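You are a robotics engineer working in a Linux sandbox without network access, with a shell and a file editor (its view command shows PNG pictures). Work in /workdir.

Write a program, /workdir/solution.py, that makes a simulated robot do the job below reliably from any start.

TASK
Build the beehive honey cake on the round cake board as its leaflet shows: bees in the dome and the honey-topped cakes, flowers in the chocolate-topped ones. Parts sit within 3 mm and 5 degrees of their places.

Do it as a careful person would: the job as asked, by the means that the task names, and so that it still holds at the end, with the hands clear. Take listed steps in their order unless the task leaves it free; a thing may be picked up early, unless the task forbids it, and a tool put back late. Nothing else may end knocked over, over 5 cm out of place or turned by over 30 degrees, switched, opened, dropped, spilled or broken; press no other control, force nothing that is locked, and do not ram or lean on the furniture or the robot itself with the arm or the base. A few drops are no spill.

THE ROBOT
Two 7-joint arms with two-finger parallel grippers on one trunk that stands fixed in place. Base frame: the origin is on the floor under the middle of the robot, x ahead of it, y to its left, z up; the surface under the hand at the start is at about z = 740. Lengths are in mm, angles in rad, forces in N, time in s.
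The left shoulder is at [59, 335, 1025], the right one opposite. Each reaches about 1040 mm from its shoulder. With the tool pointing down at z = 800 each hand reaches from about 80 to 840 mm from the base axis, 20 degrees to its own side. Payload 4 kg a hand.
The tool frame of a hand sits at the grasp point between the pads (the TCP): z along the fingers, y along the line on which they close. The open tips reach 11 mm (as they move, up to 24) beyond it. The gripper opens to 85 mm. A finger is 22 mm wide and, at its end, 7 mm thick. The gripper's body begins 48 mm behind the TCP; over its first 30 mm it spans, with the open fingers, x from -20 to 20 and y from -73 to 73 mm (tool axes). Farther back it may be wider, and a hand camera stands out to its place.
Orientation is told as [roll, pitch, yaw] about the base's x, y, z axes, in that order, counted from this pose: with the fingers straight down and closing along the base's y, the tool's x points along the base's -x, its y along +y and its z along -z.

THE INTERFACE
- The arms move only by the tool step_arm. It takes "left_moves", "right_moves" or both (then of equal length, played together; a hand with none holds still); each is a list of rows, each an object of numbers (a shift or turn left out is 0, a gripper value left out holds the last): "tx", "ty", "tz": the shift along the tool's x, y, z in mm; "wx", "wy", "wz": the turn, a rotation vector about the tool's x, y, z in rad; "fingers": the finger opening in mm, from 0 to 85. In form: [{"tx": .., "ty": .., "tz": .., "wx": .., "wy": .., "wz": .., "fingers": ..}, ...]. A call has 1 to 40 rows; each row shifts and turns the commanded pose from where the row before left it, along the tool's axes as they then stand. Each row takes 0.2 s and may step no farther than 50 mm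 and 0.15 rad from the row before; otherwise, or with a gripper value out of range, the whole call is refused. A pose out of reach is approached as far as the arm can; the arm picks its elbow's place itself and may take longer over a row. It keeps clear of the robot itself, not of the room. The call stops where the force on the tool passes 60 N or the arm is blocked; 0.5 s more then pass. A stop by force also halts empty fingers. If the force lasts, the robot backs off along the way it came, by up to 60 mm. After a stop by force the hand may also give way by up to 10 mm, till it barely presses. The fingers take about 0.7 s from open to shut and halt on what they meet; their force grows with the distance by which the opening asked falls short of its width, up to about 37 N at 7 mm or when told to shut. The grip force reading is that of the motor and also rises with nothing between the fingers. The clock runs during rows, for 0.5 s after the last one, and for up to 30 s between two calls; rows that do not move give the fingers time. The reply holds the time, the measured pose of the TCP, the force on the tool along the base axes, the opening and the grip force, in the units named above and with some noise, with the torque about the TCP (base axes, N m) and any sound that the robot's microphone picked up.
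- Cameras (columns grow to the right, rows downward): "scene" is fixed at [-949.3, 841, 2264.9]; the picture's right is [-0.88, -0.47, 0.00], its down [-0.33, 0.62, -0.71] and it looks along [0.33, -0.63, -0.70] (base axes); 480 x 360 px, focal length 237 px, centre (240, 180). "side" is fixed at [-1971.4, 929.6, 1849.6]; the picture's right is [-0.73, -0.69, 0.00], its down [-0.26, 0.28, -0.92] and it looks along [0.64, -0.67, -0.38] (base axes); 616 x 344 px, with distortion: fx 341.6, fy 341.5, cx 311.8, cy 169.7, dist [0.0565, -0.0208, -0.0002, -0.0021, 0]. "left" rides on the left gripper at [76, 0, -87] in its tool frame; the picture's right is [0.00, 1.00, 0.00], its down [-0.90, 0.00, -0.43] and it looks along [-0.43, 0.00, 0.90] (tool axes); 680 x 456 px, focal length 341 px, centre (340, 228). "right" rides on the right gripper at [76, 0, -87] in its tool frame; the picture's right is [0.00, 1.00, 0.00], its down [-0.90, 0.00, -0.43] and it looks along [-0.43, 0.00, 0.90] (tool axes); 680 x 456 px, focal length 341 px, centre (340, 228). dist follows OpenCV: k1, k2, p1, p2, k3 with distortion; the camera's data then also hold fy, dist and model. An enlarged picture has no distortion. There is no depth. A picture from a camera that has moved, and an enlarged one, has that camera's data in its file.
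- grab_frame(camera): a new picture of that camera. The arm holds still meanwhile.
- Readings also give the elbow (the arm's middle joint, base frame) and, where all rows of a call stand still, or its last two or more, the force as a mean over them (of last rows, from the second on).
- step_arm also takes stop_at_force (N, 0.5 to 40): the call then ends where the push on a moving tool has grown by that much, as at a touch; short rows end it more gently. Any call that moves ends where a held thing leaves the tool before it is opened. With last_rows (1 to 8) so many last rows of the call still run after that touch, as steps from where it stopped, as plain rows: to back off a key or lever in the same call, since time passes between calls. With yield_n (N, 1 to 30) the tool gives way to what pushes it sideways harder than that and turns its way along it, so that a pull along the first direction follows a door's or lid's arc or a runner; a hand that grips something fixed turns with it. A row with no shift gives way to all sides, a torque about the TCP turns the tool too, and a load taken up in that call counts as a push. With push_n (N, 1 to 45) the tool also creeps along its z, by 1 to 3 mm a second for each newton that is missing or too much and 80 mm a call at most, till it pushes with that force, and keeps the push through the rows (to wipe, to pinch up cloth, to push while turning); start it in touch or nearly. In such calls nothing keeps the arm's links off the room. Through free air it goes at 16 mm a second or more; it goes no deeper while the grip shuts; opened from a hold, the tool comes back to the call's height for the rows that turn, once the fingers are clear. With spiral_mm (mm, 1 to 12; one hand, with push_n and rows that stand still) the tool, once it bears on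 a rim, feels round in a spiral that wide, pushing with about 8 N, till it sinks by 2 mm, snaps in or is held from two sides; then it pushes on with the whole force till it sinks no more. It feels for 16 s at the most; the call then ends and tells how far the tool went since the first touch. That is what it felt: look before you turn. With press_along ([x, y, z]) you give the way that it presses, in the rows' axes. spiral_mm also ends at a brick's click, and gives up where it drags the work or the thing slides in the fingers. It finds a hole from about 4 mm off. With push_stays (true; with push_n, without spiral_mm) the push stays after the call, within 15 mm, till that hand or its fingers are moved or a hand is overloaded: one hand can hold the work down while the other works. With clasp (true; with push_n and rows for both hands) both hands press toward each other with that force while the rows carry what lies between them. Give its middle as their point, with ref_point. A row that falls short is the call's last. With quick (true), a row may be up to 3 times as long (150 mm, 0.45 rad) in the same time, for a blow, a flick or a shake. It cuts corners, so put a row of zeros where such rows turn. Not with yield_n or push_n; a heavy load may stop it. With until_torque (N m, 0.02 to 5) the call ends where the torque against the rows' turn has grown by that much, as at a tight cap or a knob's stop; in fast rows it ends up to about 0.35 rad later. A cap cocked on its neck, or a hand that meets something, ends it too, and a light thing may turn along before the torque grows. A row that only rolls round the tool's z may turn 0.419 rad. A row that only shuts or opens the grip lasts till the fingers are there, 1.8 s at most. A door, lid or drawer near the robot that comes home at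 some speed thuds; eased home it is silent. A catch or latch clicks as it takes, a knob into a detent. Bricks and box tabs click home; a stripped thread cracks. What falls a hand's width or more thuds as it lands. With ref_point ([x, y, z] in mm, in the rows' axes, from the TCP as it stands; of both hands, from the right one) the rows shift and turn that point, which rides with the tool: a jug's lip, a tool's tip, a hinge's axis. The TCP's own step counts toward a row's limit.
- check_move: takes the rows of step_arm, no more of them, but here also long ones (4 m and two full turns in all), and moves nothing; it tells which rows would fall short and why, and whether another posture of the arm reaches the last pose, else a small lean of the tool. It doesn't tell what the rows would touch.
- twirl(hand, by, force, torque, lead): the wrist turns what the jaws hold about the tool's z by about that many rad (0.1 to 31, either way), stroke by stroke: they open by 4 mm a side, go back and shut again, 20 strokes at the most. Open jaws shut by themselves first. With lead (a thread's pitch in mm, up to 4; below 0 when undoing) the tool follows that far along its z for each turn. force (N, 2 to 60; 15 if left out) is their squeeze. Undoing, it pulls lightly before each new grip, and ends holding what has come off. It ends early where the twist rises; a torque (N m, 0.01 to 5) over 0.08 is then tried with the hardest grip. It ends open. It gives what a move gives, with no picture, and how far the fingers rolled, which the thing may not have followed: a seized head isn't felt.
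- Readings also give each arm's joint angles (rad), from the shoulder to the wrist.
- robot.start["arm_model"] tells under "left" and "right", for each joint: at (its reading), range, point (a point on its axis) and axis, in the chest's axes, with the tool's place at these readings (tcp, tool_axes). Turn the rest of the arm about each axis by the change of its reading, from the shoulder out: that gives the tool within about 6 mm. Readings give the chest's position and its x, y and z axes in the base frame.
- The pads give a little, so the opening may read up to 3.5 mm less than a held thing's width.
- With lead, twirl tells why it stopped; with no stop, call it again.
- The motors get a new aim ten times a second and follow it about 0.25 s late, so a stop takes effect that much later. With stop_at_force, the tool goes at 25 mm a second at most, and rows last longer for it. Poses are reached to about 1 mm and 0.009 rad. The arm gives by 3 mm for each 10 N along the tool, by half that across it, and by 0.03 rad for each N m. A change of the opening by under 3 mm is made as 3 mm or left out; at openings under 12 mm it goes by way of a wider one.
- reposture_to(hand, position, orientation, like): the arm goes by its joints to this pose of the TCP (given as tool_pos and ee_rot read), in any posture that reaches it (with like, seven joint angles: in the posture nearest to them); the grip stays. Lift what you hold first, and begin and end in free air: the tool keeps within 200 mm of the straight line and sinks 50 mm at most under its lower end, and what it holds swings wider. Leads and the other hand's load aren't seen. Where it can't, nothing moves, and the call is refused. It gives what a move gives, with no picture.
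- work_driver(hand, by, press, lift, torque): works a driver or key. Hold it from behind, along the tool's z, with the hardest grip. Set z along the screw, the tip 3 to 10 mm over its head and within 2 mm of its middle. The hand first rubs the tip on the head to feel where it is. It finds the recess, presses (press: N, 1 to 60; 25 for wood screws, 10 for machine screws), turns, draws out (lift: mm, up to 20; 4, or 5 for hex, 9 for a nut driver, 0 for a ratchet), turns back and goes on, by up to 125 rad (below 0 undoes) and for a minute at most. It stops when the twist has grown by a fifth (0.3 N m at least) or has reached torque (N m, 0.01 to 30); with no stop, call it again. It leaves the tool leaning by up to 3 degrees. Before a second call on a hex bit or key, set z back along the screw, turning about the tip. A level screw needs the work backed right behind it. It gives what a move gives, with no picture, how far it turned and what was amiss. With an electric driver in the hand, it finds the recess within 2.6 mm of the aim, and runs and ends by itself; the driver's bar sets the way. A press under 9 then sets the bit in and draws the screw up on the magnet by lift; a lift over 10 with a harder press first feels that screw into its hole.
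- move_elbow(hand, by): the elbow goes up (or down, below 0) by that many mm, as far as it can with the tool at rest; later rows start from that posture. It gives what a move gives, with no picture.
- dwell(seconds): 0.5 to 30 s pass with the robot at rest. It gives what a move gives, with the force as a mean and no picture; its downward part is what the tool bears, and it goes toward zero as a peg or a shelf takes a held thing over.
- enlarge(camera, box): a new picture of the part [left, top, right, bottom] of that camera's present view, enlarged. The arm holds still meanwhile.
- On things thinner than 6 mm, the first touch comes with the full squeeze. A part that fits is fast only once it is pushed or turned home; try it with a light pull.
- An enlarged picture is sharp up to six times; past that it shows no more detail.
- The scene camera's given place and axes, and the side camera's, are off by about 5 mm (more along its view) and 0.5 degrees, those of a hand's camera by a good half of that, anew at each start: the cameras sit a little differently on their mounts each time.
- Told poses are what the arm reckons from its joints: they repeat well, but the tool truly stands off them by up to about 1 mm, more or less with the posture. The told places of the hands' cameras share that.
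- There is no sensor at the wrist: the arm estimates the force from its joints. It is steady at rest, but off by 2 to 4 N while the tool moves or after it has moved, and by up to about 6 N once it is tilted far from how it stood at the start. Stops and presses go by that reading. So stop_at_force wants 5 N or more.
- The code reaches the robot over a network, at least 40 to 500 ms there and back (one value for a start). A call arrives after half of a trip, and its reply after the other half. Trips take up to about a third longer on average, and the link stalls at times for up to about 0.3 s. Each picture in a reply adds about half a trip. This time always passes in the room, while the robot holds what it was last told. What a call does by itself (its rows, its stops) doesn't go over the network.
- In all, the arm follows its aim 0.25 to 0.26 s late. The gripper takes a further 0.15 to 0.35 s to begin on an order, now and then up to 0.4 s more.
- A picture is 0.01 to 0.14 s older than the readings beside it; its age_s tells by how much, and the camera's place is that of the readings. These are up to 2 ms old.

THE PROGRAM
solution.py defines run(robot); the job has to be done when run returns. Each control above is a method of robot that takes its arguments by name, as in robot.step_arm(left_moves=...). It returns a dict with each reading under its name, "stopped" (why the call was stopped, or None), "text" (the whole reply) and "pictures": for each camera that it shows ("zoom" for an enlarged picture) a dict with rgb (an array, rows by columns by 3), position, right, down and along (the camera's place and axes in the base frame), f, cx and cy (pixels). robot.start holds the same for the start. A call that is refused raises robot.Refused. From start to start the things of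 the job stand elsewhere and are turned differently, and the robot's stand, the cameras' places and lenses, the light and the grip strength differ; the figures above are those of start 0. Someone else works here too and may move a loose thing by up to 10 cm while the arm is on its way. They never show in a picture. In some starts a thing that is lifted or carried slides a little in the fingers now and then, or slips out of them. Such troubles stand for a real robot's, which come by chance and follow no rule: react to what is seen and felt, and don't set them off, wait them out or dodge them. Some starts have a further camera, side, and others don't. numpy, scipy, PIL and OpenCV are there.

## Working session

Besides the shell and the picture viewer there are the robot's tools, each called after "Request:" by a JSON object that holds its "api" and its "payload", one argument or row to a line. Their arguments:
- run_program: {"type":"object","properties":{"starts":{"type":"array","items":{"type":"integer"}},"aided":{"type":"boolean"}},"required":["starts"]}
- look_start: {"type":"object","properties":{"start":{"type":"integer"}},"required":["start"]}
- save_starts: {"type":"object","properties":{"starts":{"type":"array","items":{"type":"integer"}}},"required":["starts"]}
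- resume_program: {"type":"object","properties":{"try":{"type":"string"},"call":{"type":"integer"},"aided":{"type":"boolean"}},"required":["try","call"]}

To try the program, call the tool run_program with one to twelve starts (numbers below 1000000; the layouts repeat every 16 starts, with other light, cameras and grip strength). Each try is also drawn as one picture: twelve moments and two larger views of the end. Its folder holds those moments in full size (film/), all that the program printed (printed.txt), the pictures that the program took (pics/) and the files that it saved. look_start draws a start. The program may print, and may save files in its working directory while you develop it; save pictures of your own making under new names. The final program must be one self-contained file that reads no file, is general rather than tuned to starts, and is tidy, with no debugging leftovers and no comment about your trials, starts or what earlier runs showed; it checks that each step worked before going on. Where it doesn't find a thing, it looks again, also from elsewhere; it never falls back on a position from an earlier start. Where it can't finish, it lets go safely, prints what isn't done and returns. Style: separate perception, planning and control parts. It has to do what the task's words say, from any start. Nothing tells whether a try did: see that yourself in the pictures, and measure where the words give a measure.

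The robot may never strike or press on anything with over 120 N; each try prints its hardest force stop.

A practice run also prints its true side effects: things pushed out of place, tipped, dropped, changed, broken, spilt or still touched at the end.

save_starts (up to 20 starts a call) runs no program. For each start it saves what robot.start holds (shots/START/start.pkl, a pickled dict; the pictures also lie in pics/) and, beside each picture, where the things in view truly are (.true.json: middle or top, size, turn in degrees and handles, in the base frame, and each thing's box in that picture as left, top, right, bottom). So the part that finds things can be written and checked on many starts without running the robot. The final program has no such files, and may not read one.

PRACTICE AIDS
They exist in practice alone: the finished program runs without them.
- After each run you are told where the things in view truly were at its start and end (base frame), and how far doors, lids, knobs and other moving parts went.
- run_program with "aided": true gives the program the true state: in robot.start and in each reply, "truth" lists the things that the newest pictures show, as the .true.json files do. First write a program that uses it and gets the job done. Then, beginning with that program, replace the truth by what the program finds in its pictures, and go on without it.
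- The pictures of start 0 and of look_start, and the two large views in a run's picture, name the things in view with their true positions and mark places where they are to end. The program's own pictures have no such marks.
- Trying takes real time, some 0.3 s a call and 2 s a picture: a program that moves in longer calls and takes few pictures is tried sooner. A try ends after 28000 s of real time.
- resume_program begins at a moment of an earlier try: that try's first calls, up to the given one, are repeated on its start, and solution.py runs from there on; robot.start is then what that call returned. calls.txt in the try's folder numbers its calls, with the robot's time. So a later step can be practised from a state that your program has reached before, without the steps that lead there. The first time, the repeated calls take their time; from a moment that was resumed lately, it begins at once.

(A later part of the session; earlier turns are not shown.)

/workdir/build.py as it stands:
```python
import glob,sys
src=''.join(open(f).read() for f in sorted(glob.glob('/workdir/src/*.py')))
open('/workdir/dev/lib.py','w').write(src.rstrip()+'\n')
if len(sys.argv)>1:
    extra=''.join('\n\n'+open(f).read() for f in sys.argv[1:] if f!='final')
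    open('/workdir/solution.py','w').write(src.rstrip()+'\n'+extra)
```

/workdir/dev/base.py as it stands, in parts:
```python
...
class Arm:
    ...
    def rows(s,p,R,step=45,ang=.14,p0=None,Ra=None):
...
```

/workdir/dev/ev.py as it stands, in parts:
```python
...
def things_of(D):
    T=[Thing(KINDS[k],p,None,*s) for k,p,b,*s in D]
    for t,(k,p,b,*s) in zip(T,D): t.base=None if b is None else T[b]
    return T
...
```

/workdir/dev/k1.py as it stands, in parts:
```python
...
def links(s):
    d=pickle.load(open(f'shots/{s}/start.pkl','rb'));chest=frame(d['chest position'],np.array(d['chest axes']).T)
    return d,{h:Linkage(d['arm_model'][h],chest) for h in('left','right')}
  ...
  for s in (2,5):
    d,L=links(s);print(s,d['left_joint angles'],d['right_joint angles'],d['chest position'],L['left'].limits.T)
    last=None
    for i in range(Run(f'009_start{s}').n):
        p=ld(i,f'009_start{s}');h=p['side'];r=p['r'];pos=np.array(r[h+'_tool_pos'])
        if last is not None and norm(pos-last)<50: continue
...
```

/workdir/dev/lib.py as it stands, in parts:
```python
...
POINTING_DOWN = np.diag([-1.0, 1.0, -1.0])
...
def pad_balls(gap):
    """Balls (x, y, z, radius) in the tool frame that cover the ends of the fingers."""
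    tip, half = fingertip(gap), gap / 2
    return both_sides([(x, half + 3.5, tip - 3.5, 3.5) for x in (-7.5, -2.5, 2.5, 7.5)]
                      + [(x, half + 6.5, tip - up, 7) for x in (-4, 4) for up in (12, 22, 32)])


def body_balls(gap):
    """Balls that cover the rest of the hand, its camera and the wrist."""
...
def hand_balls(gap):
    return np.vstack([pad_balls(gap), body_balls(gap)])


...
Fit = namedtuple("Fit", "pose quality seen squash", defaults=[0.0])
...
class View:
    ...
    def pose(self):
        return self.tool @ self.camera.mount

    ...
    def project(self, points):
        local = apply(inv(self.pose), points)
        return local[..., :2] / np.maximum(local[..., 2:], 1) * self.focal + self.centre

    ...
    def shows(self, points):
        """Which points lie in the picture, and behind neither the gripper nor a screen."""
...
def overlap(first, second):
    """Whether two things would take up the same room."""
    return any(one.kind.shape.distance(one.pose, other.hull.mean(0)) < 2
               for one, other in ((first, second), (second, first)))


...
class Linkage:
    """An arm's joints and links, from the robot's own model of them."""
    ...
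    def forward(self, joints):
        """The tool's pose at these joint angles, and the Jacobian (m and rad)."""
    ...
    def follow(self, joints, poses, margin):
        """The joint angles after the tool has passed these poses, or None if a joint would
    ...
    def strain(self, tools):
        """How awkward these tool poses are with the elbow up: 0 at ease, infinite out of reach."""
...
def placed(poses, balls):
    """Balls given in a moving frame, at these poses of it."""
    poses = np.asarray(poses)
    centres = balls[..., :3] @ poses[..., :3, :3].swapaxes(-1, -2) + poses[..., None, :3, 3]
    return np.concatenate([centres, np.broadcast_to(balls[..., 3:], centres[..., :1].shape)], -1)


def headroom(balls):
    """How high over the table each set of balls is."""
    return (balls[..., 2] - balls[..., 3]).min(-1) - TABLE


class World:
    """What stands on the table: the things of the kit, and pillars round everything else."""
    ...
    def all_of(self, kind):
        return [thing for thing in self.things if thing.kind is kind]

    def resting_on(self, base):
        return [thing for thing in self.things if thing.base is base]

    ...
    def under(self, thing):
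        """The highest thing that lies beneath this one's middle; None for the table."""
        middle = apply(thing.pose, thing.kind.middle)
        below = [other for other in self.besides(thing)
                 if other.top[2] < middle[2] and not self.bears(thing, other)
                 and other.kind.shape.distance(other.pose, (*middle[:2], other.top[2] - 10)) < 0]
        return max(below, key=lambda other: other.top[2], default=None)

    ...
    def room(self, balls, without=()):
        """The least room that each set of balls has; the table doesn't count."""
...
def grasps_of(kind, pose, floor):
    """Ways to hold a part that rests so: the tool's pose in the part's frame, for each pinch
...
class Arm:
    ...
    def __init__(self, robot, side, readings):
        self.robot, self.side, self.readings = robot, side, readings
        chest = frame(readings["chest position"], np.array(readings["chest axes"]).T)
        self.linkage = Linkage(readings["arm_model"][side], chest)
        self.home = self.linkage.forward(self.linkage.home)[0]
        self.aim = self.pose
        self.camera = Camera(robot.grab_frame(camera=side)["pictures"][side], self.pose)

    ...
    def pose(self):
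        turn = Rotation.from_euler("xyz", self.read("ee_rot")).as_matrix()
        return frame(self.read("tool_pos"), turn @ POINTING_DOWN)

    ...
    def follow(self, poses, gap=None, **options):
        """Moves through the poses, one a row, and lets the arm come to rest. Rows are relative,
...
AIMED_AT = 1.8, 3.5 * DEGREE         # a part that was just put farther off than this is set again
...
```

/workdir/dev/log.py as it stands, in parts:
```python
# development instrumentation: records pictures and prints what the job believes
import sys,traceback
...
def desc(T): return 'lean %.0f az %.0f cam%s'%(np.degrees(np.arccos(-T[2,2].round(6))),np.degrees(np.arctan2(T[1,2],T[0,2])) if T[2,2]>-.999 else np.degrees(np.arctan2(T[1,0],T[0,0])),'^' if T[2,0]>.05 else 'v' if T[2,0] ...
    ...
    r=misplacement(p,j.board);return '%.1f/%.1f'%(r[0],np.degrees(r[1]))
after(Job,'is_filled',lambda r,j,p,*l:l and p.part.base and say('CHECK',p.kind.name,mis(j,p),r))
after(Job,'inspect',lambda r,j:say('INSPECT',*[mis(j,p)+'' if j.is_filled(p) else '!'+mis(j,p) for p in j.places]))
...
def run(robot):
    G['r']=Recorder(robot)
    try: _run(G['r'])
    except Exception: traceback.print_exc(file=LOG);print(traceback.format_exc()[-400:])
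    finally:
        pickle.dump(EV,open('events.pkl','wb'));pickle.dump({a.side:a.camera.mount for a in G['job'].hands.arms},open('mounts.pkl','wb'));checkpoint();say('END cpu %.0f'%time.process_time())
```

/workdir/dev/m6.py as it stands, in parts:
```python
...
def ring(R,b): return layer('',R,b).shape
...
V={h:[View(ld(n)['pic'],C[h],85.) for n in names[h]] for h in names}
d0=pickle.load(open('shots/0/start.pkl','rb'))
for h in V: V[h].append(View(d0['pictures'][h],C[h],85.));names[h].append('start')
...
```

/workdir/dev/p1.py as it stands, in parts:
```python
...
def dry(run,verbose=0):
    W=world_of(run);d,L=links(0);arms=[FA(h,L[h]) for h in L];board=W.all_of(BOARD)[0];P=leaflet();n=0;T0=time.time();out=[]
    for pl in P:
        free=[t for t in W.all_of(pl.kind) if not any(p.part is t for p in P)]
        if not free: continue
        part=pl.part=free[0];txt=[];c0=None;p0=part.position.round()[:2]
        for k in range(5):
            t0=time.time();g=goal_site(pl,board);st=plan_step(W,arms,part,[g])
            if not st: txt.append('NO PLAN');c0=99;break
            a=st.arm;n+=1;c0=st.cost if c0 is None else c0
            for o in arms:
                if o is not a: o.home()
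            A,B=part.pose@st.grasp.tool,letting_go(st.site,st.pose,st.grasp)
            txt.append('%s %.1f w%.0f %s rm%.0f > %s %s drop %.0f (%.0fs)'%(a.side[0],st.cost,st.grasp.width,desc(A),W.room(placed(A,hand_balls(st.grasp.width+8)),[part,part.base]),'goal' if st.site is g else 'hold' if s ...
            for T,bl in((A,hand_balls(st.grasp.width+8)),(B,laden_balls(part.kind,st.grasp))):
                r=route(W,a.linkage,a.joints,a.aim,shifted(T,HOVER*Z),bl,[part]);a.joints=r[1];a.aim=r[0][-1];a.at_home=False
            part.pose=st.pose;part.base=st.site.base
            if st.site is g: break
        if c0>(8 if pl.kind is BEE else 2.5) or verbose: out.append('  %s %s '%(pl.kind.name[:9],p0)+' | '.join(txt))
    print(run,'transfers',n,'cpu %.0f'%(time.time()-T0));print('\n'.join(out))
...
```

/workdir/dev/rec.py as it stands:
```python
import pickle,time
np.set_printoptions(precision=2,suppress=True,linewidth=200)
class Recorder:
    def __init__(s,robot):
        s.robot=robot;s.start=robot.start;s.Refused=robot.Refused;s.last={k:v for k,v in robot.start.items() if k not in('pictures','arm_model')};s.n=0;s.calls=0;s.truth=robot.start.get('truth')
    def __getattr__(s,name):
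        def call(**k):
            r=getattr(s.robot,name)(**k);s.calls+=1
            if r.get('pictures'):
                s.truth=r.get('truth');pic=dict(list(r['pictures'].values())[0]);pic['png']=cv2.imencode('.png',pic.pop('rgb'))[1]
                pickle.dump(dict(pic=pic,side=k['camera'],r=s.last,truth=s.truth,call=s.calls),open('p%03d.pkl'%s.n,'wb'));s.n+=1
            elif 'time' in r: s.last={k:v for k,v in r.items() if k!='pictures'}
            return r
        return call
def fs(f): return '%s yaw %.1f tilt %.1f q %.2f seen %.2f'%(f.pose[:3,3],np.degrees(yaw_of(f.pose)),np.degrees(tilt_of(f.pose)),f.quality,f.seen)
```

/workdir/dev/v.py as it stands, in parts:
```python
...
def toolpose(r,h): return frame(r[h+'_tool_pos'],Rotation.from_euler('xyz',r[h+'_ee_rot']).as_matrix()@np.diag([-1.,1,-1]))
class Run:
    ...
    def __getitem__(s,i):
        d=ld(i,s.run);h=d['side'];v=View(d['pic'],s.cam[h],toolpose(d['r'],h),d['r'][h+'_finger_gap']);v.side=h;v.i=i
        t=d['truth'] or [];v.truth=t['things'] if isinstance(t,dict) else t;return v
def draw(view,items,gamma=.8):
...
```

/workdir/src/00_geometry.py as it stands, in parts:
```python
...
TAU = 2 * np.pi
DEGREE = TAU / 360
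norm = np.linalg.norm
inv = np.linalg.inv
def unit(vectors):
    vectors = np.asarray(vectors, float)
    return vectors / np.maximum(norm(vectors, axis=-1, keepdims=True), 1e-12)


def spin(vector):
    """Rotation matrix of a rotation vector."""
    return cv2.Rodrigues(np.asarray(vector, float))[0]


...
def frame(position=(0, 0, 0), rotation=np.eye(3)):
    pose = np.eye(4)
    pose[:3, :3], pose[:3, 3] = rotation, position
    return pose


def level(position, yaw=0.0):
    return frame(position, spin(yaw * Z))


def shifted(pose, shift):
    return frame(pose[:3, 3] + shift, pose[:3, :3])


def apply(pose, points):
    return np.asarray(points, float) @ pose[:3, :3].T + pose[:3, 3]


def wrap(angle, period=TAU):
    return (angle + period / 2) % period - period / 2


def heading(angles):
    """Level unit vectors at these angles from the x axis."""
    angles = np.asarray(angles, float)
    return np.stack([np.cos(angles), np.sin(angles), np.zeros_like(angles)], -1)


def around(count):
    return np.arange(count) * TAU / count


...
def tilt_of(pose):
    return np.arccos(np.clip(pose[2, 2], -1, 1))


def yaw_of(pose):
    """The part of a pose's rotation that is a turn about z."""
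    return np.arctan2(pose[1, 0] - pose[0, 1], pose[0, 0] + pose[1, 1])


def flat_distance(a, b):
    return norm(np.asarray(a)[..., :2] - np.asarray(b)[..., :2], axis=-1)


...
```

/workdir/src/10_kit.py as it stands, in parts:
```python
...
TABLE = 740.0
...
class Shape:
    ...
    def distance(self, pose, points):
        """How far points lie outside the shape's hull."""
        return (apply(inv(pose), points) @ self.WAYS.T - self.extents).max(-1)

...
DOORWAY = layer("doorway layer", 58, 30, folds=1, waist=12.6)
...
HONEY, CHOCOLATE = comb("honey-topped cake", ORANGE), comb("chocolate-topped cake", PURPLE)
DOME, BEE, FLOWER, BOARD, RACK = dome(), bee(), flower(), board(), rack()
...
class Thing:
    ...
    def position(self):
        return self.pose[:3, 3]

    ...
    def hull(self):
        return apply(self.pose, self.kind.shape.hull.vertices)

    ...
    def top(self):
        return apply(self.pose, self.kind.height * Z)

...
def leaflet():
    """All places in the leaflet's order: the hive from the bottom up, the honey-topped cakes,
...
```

```bash
cd /workdir && ls shots | head -30 | tr '\n' ' '; ls runs/016_start*/ck*; cat dev/p1.py; python3 - <<'E'
from dev.sub import *
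sub('dev/log.py',"l and p.part.base and","l and p.part and p.part.base and l[0] is AIMED_AT and")
E
cat > dev/mock.py <<'E'
# python3 -m dev.mock CKFILE seed pdrop pmove : the job's logic on a kinematic mock with ideal perception
from dev.ev import *
ck,seed,pdrop,pmove=sys.argv[1],int(sys.argv[2]),float(sys.argv[3]),float(sys.argv[4]);rng=np.random.default_rng(seed);V=os.environ.get('V')
S=pickle.load(open(glob.glob(f'runs/{ck}/ck*.pkl' if '/' not in ck else ck)[0] if '/' in ck else min(glob.glob(f'runs/{ck}/ck*.pkl'),key=lambda f:int(f.split('ck')[-1][:-4])),'rb'))
TW=World();TW.things=things_of(S['things']);TW.clutter=cKDTree(S['cells'])
class Robot:
    class Refused(Exception): pass
    def __init__(s):
        s.start=pickle.load(open('shots/0/start.pkl','rb'));r=s.r={k:v for k,v in s.start.items() if k!='pictures'};s.t=0;s.pics=0;s.held={}
        chest=frame(r['chest position'],np.array(r['chest axes']).T);s.L={h:Linkage(r['arm_model'][h],chest) for h in('left','right')}
        s.T={h:toolpose(r,h) for h in s.L}
    def reply(s,h,stopped=None):
        s.r[h+'_tool_pos']=s.T[h][:3,3];s.r[h+'_ee_rot']=Rotation.from_matrix(s.T[h][:3,:3]@POINTING_DOWN).as_euler('xyz');s.r[h+'_grip_force']=3. if h in s.held else .1;s.t+=.8
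        return dict(s.r,stopped=stopped,text='')
    def release(s,h,fall):
        t,rel=s.held.pop(h);k=t.kind;b=TW.under(t)
        if k.tip:
            for c in TW.things:
                if c.kind in(HONEY,CHOCOLATE,DOME) and flat_distance(c.position,t.position)<2 and tilt_of(t.pose)<.1 and t.position[2]-c.top[2]<k.tip:
                    assert not TW.resting_on(c);t.pose=level(c.top+k.seat*Z,yaw_of(t.pose)+rng.normal()*.02);t.base=c;return
        for n in range(99):
            if fall or n: t.pose=frame(t.position+np.r_[rng.normal(size=2)*(fall+2*n),0],spin(rng.normal()*.2*Z)@t.pose[:3,:3])
            t.base=TW.under(Thing(k,shifted(t.pose,300*Z))) if 0 else TW.under(t)
            rest=max([r for r in k.rests if not k.tip or r[2,2]<.8],key=lambda r:r[2,:3]@t.pose[2,:3]);p=level((*t.position[:2],t.floor),yaw_of(t.pose@inv(rest)))@rest
            if not fall or TW.room(np.c_[apply(p,k.shape.hull.vertices),np.zeros(len(k.shape.hull.vertices))],[t])>-1: break
        if t.base and t.base.kind is BOARD and any(pl.kind.radius==k.radius and not pl.below and flat_distance(apply(t.base.pose,pl.point),p[:3,3])<2 for pl in leaflet()): p=shifted(p,-6*Z)
        t.pose=p
    def step_arm(s,stop_at_force=None,**k):
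        (key,rows),=k.items();h=key[:-6];assert 1<=len(rows)<=40
        drop=rng.integers(len(rows)) if h in s.held and 'fingers' not in rows[0] and rng.random()<pdrop else -1
        for i,w in enumerate(rows):
            d=np.array([w.get(n,0) for n in('tx','ty','tz','wx','wy','wz')]);assert norm(d[:3])<=50 and norm(d[3:])<=.15,d;s.t+=.2
            s.T[h]=s.T[h]@frame(d[:3],spin(d[3:]));q=s.L[h].follow(np.array(s.r[h+'_joint angles']),[s.T[h]],-.05);assert q is not None;s.r[h+'_joint angles']=q
            if h in s.held: s.held[h][0].pose=s.T[h]@s.held[h][1]
            gap=s.r[h+'_finger_gap'];tip=apply(s.T[h],18*Z)
            if 'fingers' in w:
                assert 0<=w['fingers']<=85;s.r[h+'_finger_gap']=w['fingers']
                if h in s.held and w['fingers']>gap: s.release(h,0)
                elif h not in s.held and w['fingers']<gap and len(rows)==3 and i==2:
                    t=min((t for t in TW.things if t.kind not in(BOARD,RACK) and not TW.resting_on(t)),key=lambda t:t.kind.shape.distance(t.pose,tip))
                    if t.kind.shape.distance(t.pose,tip)<10: s.held[h]=t,inv(s.T[h])@t.pose;t.base=None
            near=[t for t in TW.things if t.kind.shape.distance(t.pose,tip)<25]
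            if TW.room(placed(s.T[h],hand_balls(s.r[h+'_finger_gap'])),near+[x[0] for x in s.held.values()])<-1: print('  COLLISION',s.T[h][:3,3])
            if i==drop: t=s.held[h][0];s.release(h,6);print('%4.0f  *drop'%s.t,t.kind.name,t.position.round(),t.base and t.base.kind.name);return s.reply(h,'the held thing left the tool')
        return s.reply(h)
    def reposture_to(s,hand,position,orientation,like):
        s.T[hand]=s.L[hand].forward(np.array(like))[0];s.r[hand+'_joint angles']=like;return s.reply(hand)
    def dwell(s,seconds): return s.reply('left')
    def pic(s,f=341.,c=(340,228)): s.pics+=1;s.t+=.5;return dict(s.start['pictures']['left'],f=f,cx=c[0],cy=c[1])
    def grab_frame(s,camera): return dict(pictures={camera:s.start['pictures'][camera] if s.t==0 else s.pic()})
    def enlarge(s,camera,box):
        assert 0<=box[0]<box[2]<=680 and 0<=box[1]<box[3]<=456;z=680/(box[2]-box[0]);return dict(pictures=dict(zoom=s.pic(341*z,((340-box[0])*z,(228-box[1])*z))))
R=Robot()
def seen(v,t): return v.shows(apply(t.pose,t.kind.shape.hull.vertices)).mean()>.15
def noisy(t,like=None):
    p=frame(t.position+np.r_[rng.normal(size=2)*.3,0],t.pose[:3,:3])
    return p if t.kind.shows_yaw else level(p[:3,3],0 if like is None else yaw_of(like))
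def m_track(view,thing,things,earlier=()):
    c=[t for t in TW.all_of(thing.kind) if norm(t.position-thing.position)<12 and seen(view,t)]
    if c and not c[0].base and c[0].kind is not BOARD and not R.held and not TW.resting_on(c[0]) and rng.random()<pmove:
        for _ in range(20):
            p=shifted(c[0].pose,rng.uniform(20,100)*heading(rng.uniform(0,7)))
            if TW.room(np.r_[p[:3,3],c[0].kind.radius+5][None],c)>0: c[0].pose=p;print('%4.0f  *moved'%R.t,thing.kind.name);return None
    return Fit(noisy(c[0],thing.pose),.95,1) if c else None
def m_held(view,kind,held): return next((Fit(rel if kind.shows_yaw else held,.95,1) for t,rel in R.held.values()),None)
def m_detect(views,kinds,known=(),floor=TABLE):
    return [Thing(t.kind,noisy(t)) for t in TW.things if t.kind in kinds and abs(t.floor-floor)<7 and not t.in_hole and any(seen(v,t) for v in views) and not any(overlap(t,o) for o in known)]
def m_dark(view,ring):
    t=TW.all_of(DOORWAY)[0];w=heading(around(360));d=np.exp(-(wrap(around(360)-yaw_of(t.pose)+TAU/4)/.1)**2)*.8
    return np.where((unit(view.eye-ring.position-59*w)*w).sum(1)>.3,d,np.nan)
lib.track,lib.track_held,lib.detect,lib.doorway_darkness=m_track,m_held,m_detect,m_dark
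lib.calibrate=lambda *a:None;lib.stereo_points=lambda *a:np.zeros((0,3));lib.pillars=lambda p:S['cells']
if hasattr(lib,'by_colour'): lib.by_colour=lambda view,kind,*a:[noisy(t) for t in TW.all_of(kind) if seen(view,t)]
_p=lib.plan_step;N=[0]
def plan(world,arms,part,goals,grip=None,*a):
    t0=time.time();st=_p(world,arms,part,goals,grip,*a);N[0]+=1
    if V or not st or st.cost>12: print('%4.0f'%R.t,part.kind.name,part.position.round(),'%.0fs'%(time.time()-t0),st and '%s %.1f w%.0f %s'%(st.arm.side,st.cost,st.grasp.width,'goal' if st.site in goals else 'hold' if st.site.base else 'table'))
    return st
lib.plan_step=plan
lib.run(R)
b=TW.all_of(BOARD)[0];bad=[]
for i,p in enumerate(leaflet()):
    t=min(TW.all_of(p.kind),key=lambda t:norm(t.position-apply(b.pose,p.point)))
    if norm(t.position-apply(b.pose,p.point))>3 or p.kind.folds and abs(wrap(yaw_of(t.pose)-yaw_of(b.pose),TAU/p.kind.folds))>5*DEGREE: bad.append(i)
print('END',ck,'t %.0f pics %d plans %d cpu %.0f'%(R.t,R.pics,N[0],time.process_time()),'BAD %s'%bad if bad else 'ok')
E
export OMP_NUM_THREADS=1; (V=1 python3 -m dev.mock 016_start2 0 0 0 2>&1 | tail -50 > /tmp/a.txt &  python3 -m dev.mock 016_start6 0 0.04 0.03 2>&1 | tail -50 > /tmp/b.txt; wait); cat /tmp/a.txt /tmp/b.txt
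```

```text
0 1 10 11 12 13 14 15 2 3 4 5 6 7 8 9 runs/016_start0/ck78.pkl
runs/016_start2/ck78.pkl
runs/016_start6/ck78.pkl
runs/016_start7/ck78.pkl
# offline dry run of the planner on recorded worlds
from dev.s4 import *
from dev.k1 import links
class FA:
    def __init__(s,side,l): s.side=side;s.linkage=l;s.home()
    def home(s): s.joints=s.linkage.home;s.aim=s.linkage.forward(s.joints)[0];s.at_home=True
def desc(T): return 'lean %2.0f az %4.0f cam%s'%(np.degrees(np.arccos(-T[2,2].round(6))),np.degrees(np.arctan2(T[1,2],T[0,2])) if T[2,2]>-.999 else np.degrees(np.arctan2(T[1,0],T[0,0])),'^' if T[2,0]>.05 else 'v' if T[2,0]<-.05 else '-')
def dry(run,verbose=0):
    W=world_of(run);d,L=links(0);arms=[FA(h,L[h]) for h in L];board=W.all_of(BOARD)[0];P=leaflet();n=0;T0=time.time();out=[]
    for pl in P:
        free=[t for t in W.all_of(pl.kind) if not any(p.part is t for p in P)]
        if not free: continue
        part=pl.part=free[0];txt=[];c0=None;p0=part.position.round()[:2]
        for k in range(5):
            t0=time.time();g=goal_site(pl,board);st=plan_step(W,arms,part,[g])
            if not st: txt.append('NO PLAN');c0=99;break
            a=st.arm;n+=1;c0=st.cost if c0 is None else c0
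            for o in arms:
                if o is not a: o.home()
            A,B=part.pose@st.grasp.tool,letting_go(st.site,st.pose,st.grasp)
            txt.append('%s %.1f w%.0f %s rm%.0f > %s %s drop %.0f (%.0fs)'%(a.side[0],st.cost,st.grasp.width,desc(A),W.room(placed(A,hand_balls(st.grasp.width+8)),[part,part.base]),'goal' if st.site is g else 'hold' if st.site.base else 'table',desc(B),B[2,3]-(st.pose@st.grasp.tool)[2,3],time.time()-t0))
            for T,bl in((A,hand_balls(st.grasp.width+8)),(B,laden_balls(part.kind,st.grasp))):
                r=route(W,a.linkage,a.joints,a.aim,shifted(T,HOVER*Z),bl,[part]);a.joints=r[1];a.aim=r[0][-1];a.at_home=False
            part.pose=st.pose;part.base=st.site.base
            if st.site is g: break
        if c0>(8 if pl.kind is BEE else 2.5) or verbose: out.append('  %s %s '%(pl.kind.name[:9],p0)+' | '.join(txt))
    print(run,'transfers',n,'cpu %.0f'%(time.time()-T0));print('\n'.join(out))
if __name__=='__main__':
    for r in sys.argv[1:]: dry(r,os.environ.get('V'))
 101 doorway layer [463. 438. 740.] 0s left 0.3 w30 goal
 138 widest plain layer [641. 268. 740.] 1s left 0.2 w30 goal
 162 wide layer [803. 394. 740.] 0s left 0.9 w30 goal
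 189 medium layer [507. 273. 740.] 1s left 0.2 w29 goal
 213 narrow layer [ 743. -218.  740.] 0s right 0.3 w74 goal
 243 solid layer [ 662. -350.  740.] 0s right 0.5 w58 goal
 270 dome [ 575. -467.  740.] 0s right 0.4 w40 goal
 298 honey-topped cake [ 705. -123.  740.] 0s left 2.5 w44 goal
 334 honey-topped cake [ 655. -219.  740.] 0s right 0.4 w44 goal
 367 honey-topped cake [ 796. -318.  740.] 0s right 0.7 w44 goal
 395 chocolate-topped cake [ 594. -138.  740.] 0s right 2.7 w44 goal
 424 chocolate-topped cake [397.  44. 740.] 0s left 0.6 w44 goal
 458 chocolate-topped cake [ 402. -414.  740.] 0s left 1.6 w44 goal
 490 sugar bee [ 596. -278.  747.] 7s right 13.0 w35 table
 520 sugar bee [ 580. -140.  747.] 3s right 6.9 w23 hold
 548 sugar bee [622. -44. 798.] 0s right 0.8 w23 goal
 578 sugar bee [ 751. -405.  747.] 8s right 10.6 w23 table
 606 sugar bee [420. 100. 747.] 8s left 7.1 w23 hold
 639 sugar bee [622. -44. 798.] 0s left 0.8 w23 goal
 665 sugar bee [ 576. -336.  747.] 2s right 6.9 w23 hold
 696 sugar bee [621. -44. 798.] 0s right 0.9 w14 goal
 724 sugar bee [ 437. -257.  747.] 4s right 10.0 w23 hold
 750 sugar bee [539.  91. 798.] 0s right 0.3 w23 goal
 781 sugar flower [ 729. -345.  768.] 0s right 1.0 w22 goal
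 807 sugar flower [ 385. -177.  768.] 0s left 0.4 w22 goal
 842 sugar flower [ 534. -236.  768.] 0s left 1.8 w22 goal
END 016_start2 t 914 pics 187 plans 26 cpu 47 ok
 209  *drop medium layer [638. 150. 808.] wide layer
medium layer: the held thing left the tool
 268  *drop narrow layer [633. 152. 824.] medium layer
narrow layer: the held thing left the tool
 355  *drop dome [685.   6. 740.] None
dome: the held thing left the tool
 583  *drop chocolate-topped cake [367. -96. 740.] None
chocolate-topped cake: the held thing left the tool
 624  *drop sugar bee [454. -53. 747.] None
sugar bee: the held thing left the tool
 681  *drop sugar bee [646. 139. 885.] dome
sugar bee: the held thing left the tool
 761 sugar bee [ 660. -378.  747.] 12s right 12.6 w35 table
 872  *drop sugar bee [715. 193. 798.] honey-topped cake
sugar bee: the held thing left the tool
 952 sugar bee [ 905. -107.  747.] 0s None
 958 sugar bee [ 905. -107.  747.] 0s None
1040  *drop sugar flower [509.  55. 750.] None
sugar flower: the held thing left the tool
1049 sugar bee [ 905. -107.  747.] 0s None
1054 sugar bee [ 905. -107.  747.] 0s None
1054 sugar bee [ 905. -107.  747.] 0s None
1054 sugar bee [ 905. -107.  747.] 0s None
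Not in place: 1 x sugar bee, 3 x sugar flower
END 016_start6 t 1054 pics 215 plans 39 cpu 149 BAD [16, 17, 18, 19]
```

```bash
cd /workdir && cat > dev/p2.py <<'E'
# why has a part no grasp? python3 -m dev.p2 RUN x y
from dev.ev import *
from dev.p1 import FA,links,desc
S=pickle.load(open(min(glob.glob(f'runs/{sys.argv[1]}/ck*.pkl'),key=lambda f:int(f.split('ck')[-1][:-4])),'rb'));W=World();W.things=things_of(S['things']);W.clutter=cKDTree(S['cells'])
p=np.array(list(map(float,sys.argv[2:4])));part=min(W.things,key=lambda t:flat_distance(t.position,p));d,L=links(0);arms=[FA(h,L[h]) for h in L]
print(part.kind.name,part.pose.round(2));print([(t.kind.name,t.position.round()) for t in W.things if flat_distance(t.position,p)<t.kind.radius+90]);c=S['cells'];print(c[flat_distance(c,p)<70].round().tolist())
G=list(grasps_of(part.kind,part.pose,part.floor));rows=[]
for g in G:
    T=part.pose@g.tool
    for a in arms:
        s=(a.linkage.strain(T)+a.linkage.strain(shifted(T,50*Z)))/2
        if s<np.inf: rows.append((min(W.room(placed(T,pad_balls(g.width+8)),[part]),W.room(placed(T,body_balls(g.width+8)),[part])-2),a.side,s,g.width,desc(T),headroom(placed(T,body_balls(g.width+8)))))
for r in sorted(rows,reverse=True)[:8]: print('room %.1f %s strain %.1f w %.0f %s head %.0f'%r)
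R=Run(sys.argv[1]);vs=[R[i] for i in range(10,42,2)];vs=sorted([v for v in vs if v.shows(part.position[None])[0]],key=lambda v:norm(v.eye-part.position))[:2];ims=[]
for v in vs:
    im=draw(v,[]);
    for q in v.project(c): cv2.circle(im,tuple(q.astype(int).tolist()),1,(0,0,255),-1)
    q=v.project(part.position);h=100;ims.append(cv2.warpAffine(im,np.array([[300/h,0,300-q[0]*300/h],[0,300/h,230-q[1]*300/h]]),(600,460)))
cv2.imwrite('view/a.png',np.hstack(ims))
E
python3 -m dev.p2 016_start6 905 -107
```

```text
sugar bee [[  -0.99    0.13    0.06  905.32]
 [   0.06    0.03    1.   -107.73]
 [   0.13    0.99   -0.04  747.  ]
 [   0.      0.      0.      1.  ]]
[('narrow layer', array([790., -55., 740.])), ('sugar flower', array([ 861., -196.,  768.])), ('sugar bee', array([ 905., -108.,  747.]))]
[[852.0, -84.0, 788.0], [852.0, -84.0, 776.0], [852.0, -84.0, 764.0], [852.0, -84.0, 752.0], [852.0, -84.0, 740.0], [852.0, -72.0, 800.0], [852.0, -72.0, 788.0], [852.0, -72.0, 776.0], [852.0, -72.0, 764.0], [852.0, -72.0, 752.0], [852.0, -72.0, 740.0], [864.0, -72.0, 824.0], [864.0, -72.0, 812.0], [864.0, -72.0, 800.0], [864.0, -72.0, 788.0], [864.0, -72.0, 776.0], [864.0, -72.0, 764.0], [864.0, -72.0, 752.0], [864.0, -72.0, 740.0], [864.0, -60.0, 812.0], [864.0, -60.0, 800.0], [864.0, -60.0, 788.0], [864.0, -60.0, 776.0], [864.0, -60.0, 764.0], [864.0, -60.0, 752.0], [864.0, -60.0, 740.0], [876.0, -72.0, 848.0], [876.0, -72.0, 836.0], [876.0, -72.0, 824.0], [876.0, -72.0, 812.0], [876.0, -72.0, 800.0], [876.0, -72.0, 788.0], [876.0, -72.0, 776.0], [876.0, -72.0, 764.0], [876.0, -72.0, 752.0], [876.0, -72.0, 740.0], [876.0, -60.0, 848.0], [876.0, -60.0, 836.0], [876.0, -60.0, 824.0], [876.0, -60.0, 812.0], [876.0, -60.0, 800.0], [876.0, -60.0, 788.0], [876.0, -60.0, 776.0], [876.0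, -60.0, 764.0], [876.0, -60.0, 752.0], [876.0, -60.0, 740.0], [876.0, -48.0, 860.0], [876.0, -48.0, 848.0], [876.0, -48.0, 836.0], [876.0, -48.0, 824.0], [876.0, -48.0, 812.0], [876.0, -48.0, 800.0], [876.0, -48.0, 788.0], [876.0, -48.0, 776.0], [876.0, -48.0, 764.0], [876.0, -48.0, 752.0], [876.0, -48.0, 740.0], [888.0, -72.0, 872.0], [888.0, -72.0, 860.0], [888.0, -72.0, 848.0], [888.0, -72.0, 836.0], [888.0, -72.0, 824.0], [888.0, -72.0, 812.0], [888.0, -72.0, 800.0], [888.0, -72.0, 788.0], [888.0, -72.0, 776.0], [888.0, -72.0, 764.0], [888.0, -72.0, 752.0], [888.0, -72.0, 740.0], [888.0, -60.0, 872.0], [888.0, -60.0, 860.0], [888.0, -60.0, 848.0], [888.0, -60.0, 836.0], [888.0, -60.0, 824.0], [888.0, -60.0, 812.0], [888.0, -60.0, 800.0], [888.0, -60.0, 788.0], [888.0, -60.0, 776.0], [888.0, -60.0, 764.0], [888.0, -60.0, 752.0], [888.0, -60.0, 740.0], [888.0, -48.0, 872.0], [888.0, -48.0, 860.0], [888.0, -48.0, 848.0], [888.0, -48.0, 836.0], [888.0, -48.0, 824.0], [888.0, -48.0, 812.0], [888.0, -48.0, 800.0], [888.0, -48.0, 788.0], [888.0, -48.0, 776.0], [888.0, -48.0, 764.0], [888.0, -48.0, 752.0], [888.0, -48.0, 740.0], [900.0, -84.0, 896.0], [900.0, -84.0, 884.0], [900.0, -84.0, 872.0], [900.0, -84.0, 860.0], [900.0, -84.0, 848.0], [900.0, -84.0, 836.0], [900.0, -84.0, 824.0], [900.0, -84.0, 812.0], [900.0, -84.0, 800.0], [900.0, -84.0, 788.0], [900.0, -84.0, 776.0], [900.0, -84.0, 764.0], [900.0, -84.0, 752.0], [900.0, -84.0, 740.0], [900.0, -72.0, 896.0], [900.0, -72.0, 884.0], [900.0, -72.0, 872.0], [900.0, -72.0, 860.0], [900.0, -72.0, 848.0], [900.0, -72.0, 836.0], [900.0, -72.0, 824.0], [900.0, -72.0, 812.0], [900.0, -72.0, 800.0], [900.0, -72.0, 788.0], [900.0, -72.0, 776.0], [900.0, -72.0, 764.0], [900.0, -72.0, 752.0], [900.0, -72.0, 740.0], [900.0, -60.0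, 884.0], [900.0, -60.0, 872.0], [900.0, -60.0, 860.0], [900.0, -60.0, 848.0], [900.0, -60.0, 836.0], [900.0, -60.0, 824.0], [900.0, -60.0, 812.0], [900.0, -60.0, 800.0], [900.0, -60.0, 788.0], [900.0, -60.0, 776.0], [900.0, -60.0, 764.0], [900.0, -60.0, 752.0], [900.0, -60.0, 740.0], [900.0, -48.0, 884.0], [900.0, -48.0, 872.0], [900.0, -48.0, 860.0], [900.0, -48.0, 848.0], [900.0, -48.0, 836.0], [900.0, -48.0, 824.0], [900.0, -48.0, 812.0], [900.0, -48.0, 800.0], [900.0, -48.0, 788.0], [900.0, -48.0, 776.0], [900.0, -48.0, 764.0], [900.0, -48.0, 752.0], [900.0, -48.0, 740.0], [912.0, -72.0, 896.0], [912.0, -72.0, 884.0], [912.0, -72.0, 872.0], [912.0, -72.0, 860.0], [912.0, -72.0, 848.0], [912.0, -72.0, 836.0], [912.0, -72.0, 824.0], [912.0, -72.0, 812.0], [912.0, -72.0, 800.0], [912.0, -72.0, 788.0], [912.0, -72.0, 776.0], [912.0, -72.0, 764.0], [912.0, -72.0, 752.0], [912.0, -72.0, 740.0], [912.0, -60.0, 908.0], [912.0, -60.0, 896.0], [912.0, -60.0, 884.0], [912.0, -60.0, 872.0], [912.0, -60.0, 860.0], [912.0, -60.0, 848.0], [912.0, -60.0, 836.0], [912.0, -60.0, 824.0], [912.0, -60.0, 812.0], [912.0, -60.0, 800.0], [912.0, -60.0, 788.0], [912.0, -60.0, 776.0], [912.0, -60.0, 764.0], [912.0, -60.0, 752.0], [912.0, -60.0, 740.0], [912.0, -48.0, 908.0], [912.0, -48.0, 896.0], [912.0, -48.0, 884.0], [912.0, -48.0, 872.0], [912.0, -48.0, 860.0], [912.0, -48.0, 848.0], [912.0, -48.0, 836.0], [912.0, -48.0, 824.0], [912.0, -48.0, 812.0], [912.0, -48.0, 800.0], [912.0, -48.0, 788.0], [912.0, -48.0, 776.0], [912.0, -48.0, 764.0], [912.0, -48.0, 752.0], [912.0, -48.0, 740.0], [924.0, -72.0, 920.0], [924.0, -72.0, 908.0], [924.0, -72.0, 896.0], [924.0, -72.0, 884.0], [924.0, -72.0, 872.0], [924.0, -72.0, 860.0], [924.0, -72.0, 848.0], [924.0, -72.0, 836.0], [924.0, -72.0, 824.0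], [924.0, -72.0, 812.0], [924.0, -72.0, 800.0], [924.0, -72.0, 788.0], [924.0, -72.0, 776.0], [924.0, -72.0, 764.0], [924.0, -72.0, 752.0], [924.0, -72.0, 740.0], [924.0, -60.0, 932.0], [924.0, -60.0, 920.0], [924.0, -60.0, 908.0], [924.0, -60.0, 896.0], [924.0, -60.0, 884.0], [924.0, -60.0, 872.0], [924.0, -60.0, 860.0], [924.0, -60.0, 848.0], [924.0, -60.0, 836.0], [924.0, -60.0, 824.0], [924.0, -60.0, 812.0], [924.0, -60.0, 800.0], [924.0, -60.0, 788.0], [924.0, -60.0, 776.0], [924.0, -60.0, 764.0], [924.0, -60.0, 752.0], [924.0, -60.0, 740.0], [924.0, -48.0, 920.0], [924.0, -48.0, 908.0], [924.0, -48.0, 896.0], [924.0, -48.0, 884.0], [924.0, -48.0, 872.0], [924.0, -48.0, 860.0], [924.0, -48.0, 848.0], [924.0, -48.0, 836.0], [924.0, -48.0, 824.0], [924.0, -48.0, 812.0], [924.0, -48.0, 800.0], [924.0, -48.0, 788.0], [924.0, -48.0, 776.0], [924.0, -48.0, 764.0], [924.0, -48.0, 752.0], [924.0, -48.0, 740.0], [936.0, -72.0, 944.0], [936.0, -72.0, 932.0], [936.0, -72.0, 920.0], [936.0, -72.0, 908.0], [936.0, -72.0, 896.0], [936.0, -72.0, 884.0], [936.0, -72.0, 872.0], [936.0, -72.0, 860.0], [936.0, -72.0, 848.0], [936.0, -72.0, 836.0], [936.0, -72.0, 824.0], [936.0, -72.0, 812.0], [936.0, -72.0, 800.0], [936.0, -72.0, 788.0], [936.0, -72.0, 776.0], [936.0, -72.0, 764.0], [936.0, -72.0, 752.0], [936.0, -72.0, 740.0], [936.0, -60.0, 944.0], [936.0, -60.0, 932.0], [936.0, -60.0, 920.0], [936.0, -60.0, 908.0], [936.0, -60.0, 896.0], [936.0, -60.0, 884.0], [936.0, -60.0, 872.0], [936.0, -60.0, 860.0], [936.0, -60.0, 848.0], [936.0, -60.0, 836.0], [936.0, -60.0, 824.0], [936.0, -60.0, 812.0], [936.0, -60.0, 800.0], [936.0, -60.0, 788.0], [936.0, -60.0, 776.0], [936.0, -60.0, 764.0], [936.0, -60.0, 752.0], [936.0, -60.0, 740.0], [936.0, -48.0, 944.0], [936.0, -48.0, 932.0], [936.0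, -48.0, 920.0], [936.0, -48.0, 908.0], [936.0, -48.0, 896.0], [936.0, -48.0, 884.0], [936.0, -48.0, 872.0], [936.0, -48.0, 860.0], [936.0, -48.0, 848.0], [936.0, -48.0, 836.0], [936.0, -48.0, 824.0], [936.0, -48.0, 812.0], [936.0, -48.0, 800.0], [936.0, -48.0, 788.0], [936.0, -48.0, 776.0], [936.0, -48.0, 764.0], [936.0, -48.0, 752.0], [936.0, -48.0, 740.0], [948.0, -72.0, 968.0], [948.0, -72.0, 956.0], [948.0, -72.0, 944.0], [948.0, -72.0, 932.0], [948.0, -72.0, 920.0], [948.0, -72.0, 908.0], [948.0, -72.0, 896.0], [948.0, -72.0, 884.0], [948.0, -72.0, 872.0], [948.0, -72.0, 860.0], [948.0, -72.0, 848.0], [948.0, -72.0, 836.0], [948.0, -72.0, 824.0], [948.0, -72.0, 812.0], [948.0, -72.0, 800.0], [948.0, -72.0, 788.0], [948.0, -72.0, 776.0], [948.0, -72.0, 764.0], [948.0, -72.0, 752.0], [948.0, -72.0, 740.0], [948.0, -60.0, 956.0], [948.0, -60.0, 944.0], [948.0, -60.0, 932.0], [948.0, -60.0, 920.0], [948.0, -60.0, 908.0], [948.0, -60.0, 896.0], [948.0, -60.0, 884.0], [948.0, -60.0, 872.0], [948.0, -60.0, 860.0], [948.0, -60.0, 848.0], [948.0, -60.0, 836.0], [948.0, -60.0, 824.0], [948.0, -60.0, 812.0], [948.0, -60.0, 800.0], [948.0, -60.0, 788.0], [948.0, -60.0, 776.0], [948.0, -60.0, 764.0], [948.0, -60.0, 752.0], [948.0, -60.0, 740.0], [960.0, -72.0, 980.0], [960.0, -72.0, 968.0], [960.0, -72.0, 956.0], [960.0, -72.0, 944.0], [960.0, -72.0, 932.0], [960.0, -72.0, 920.0], [960.0, -72.0, 908.0], [960.0, -72.0, 896.0], [960.0, -72.0, 884.0], [960.0, -72.0, 872.0], [960.0, -72.0, 860.0], [960.0, -72.0, 848.0], [960.0, -72.0, 836.0], [960.0, -72.0, 824.0], [960.0, -72.0, 812.0], [960.0, -72.0, 800.0], [960.0, -72.0, 788.0], [960.0, -72.0, 776.0], [960.0, -72.0, 764.0], [960.0, -72.0, 752.0], [960.0, -72.0, 740.0]]
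room -19.4 right strain 1.4 w 35 lean 48 az   -3 camv head 8
room -19.4 right strain 1.4 w 35 lean 48 az   -3 cam^ head 28
room -22.0 right strain 1.8 w 35 lean 35 az   -3 camv head 35
room -22.0 right strain 0.6 w 35 lean 35 az   -3 cam^ head 35
room -22.5 right strain 1.7 w 35 lean 55 az   -3 cam^ head 24
room -22.5 right strain 1.6 w 35 lean 55 az   -3 camv head -9
room -22.6 right strain 2.6 w 35 lean 62 az   -3 cam^ head 15
room -22.6 right strain 1.7 w 35 lean 62 az   -3 camv head -26
```

View /workdir/view/a.png

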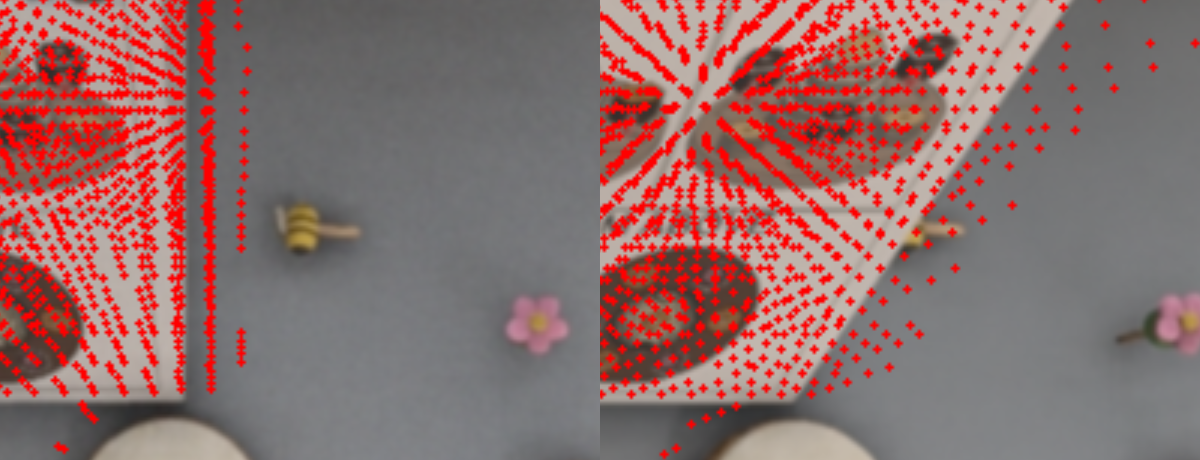

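```bash
cd /workdir && python3 - <<'E'
from dev.sub import *
sub('dev/p2.py',";print(c[flat_distance(c,p)<70].round().tolist())","")
E
python3 build.py dev/rec.py dev/log.py
```

```text
(no output)
```

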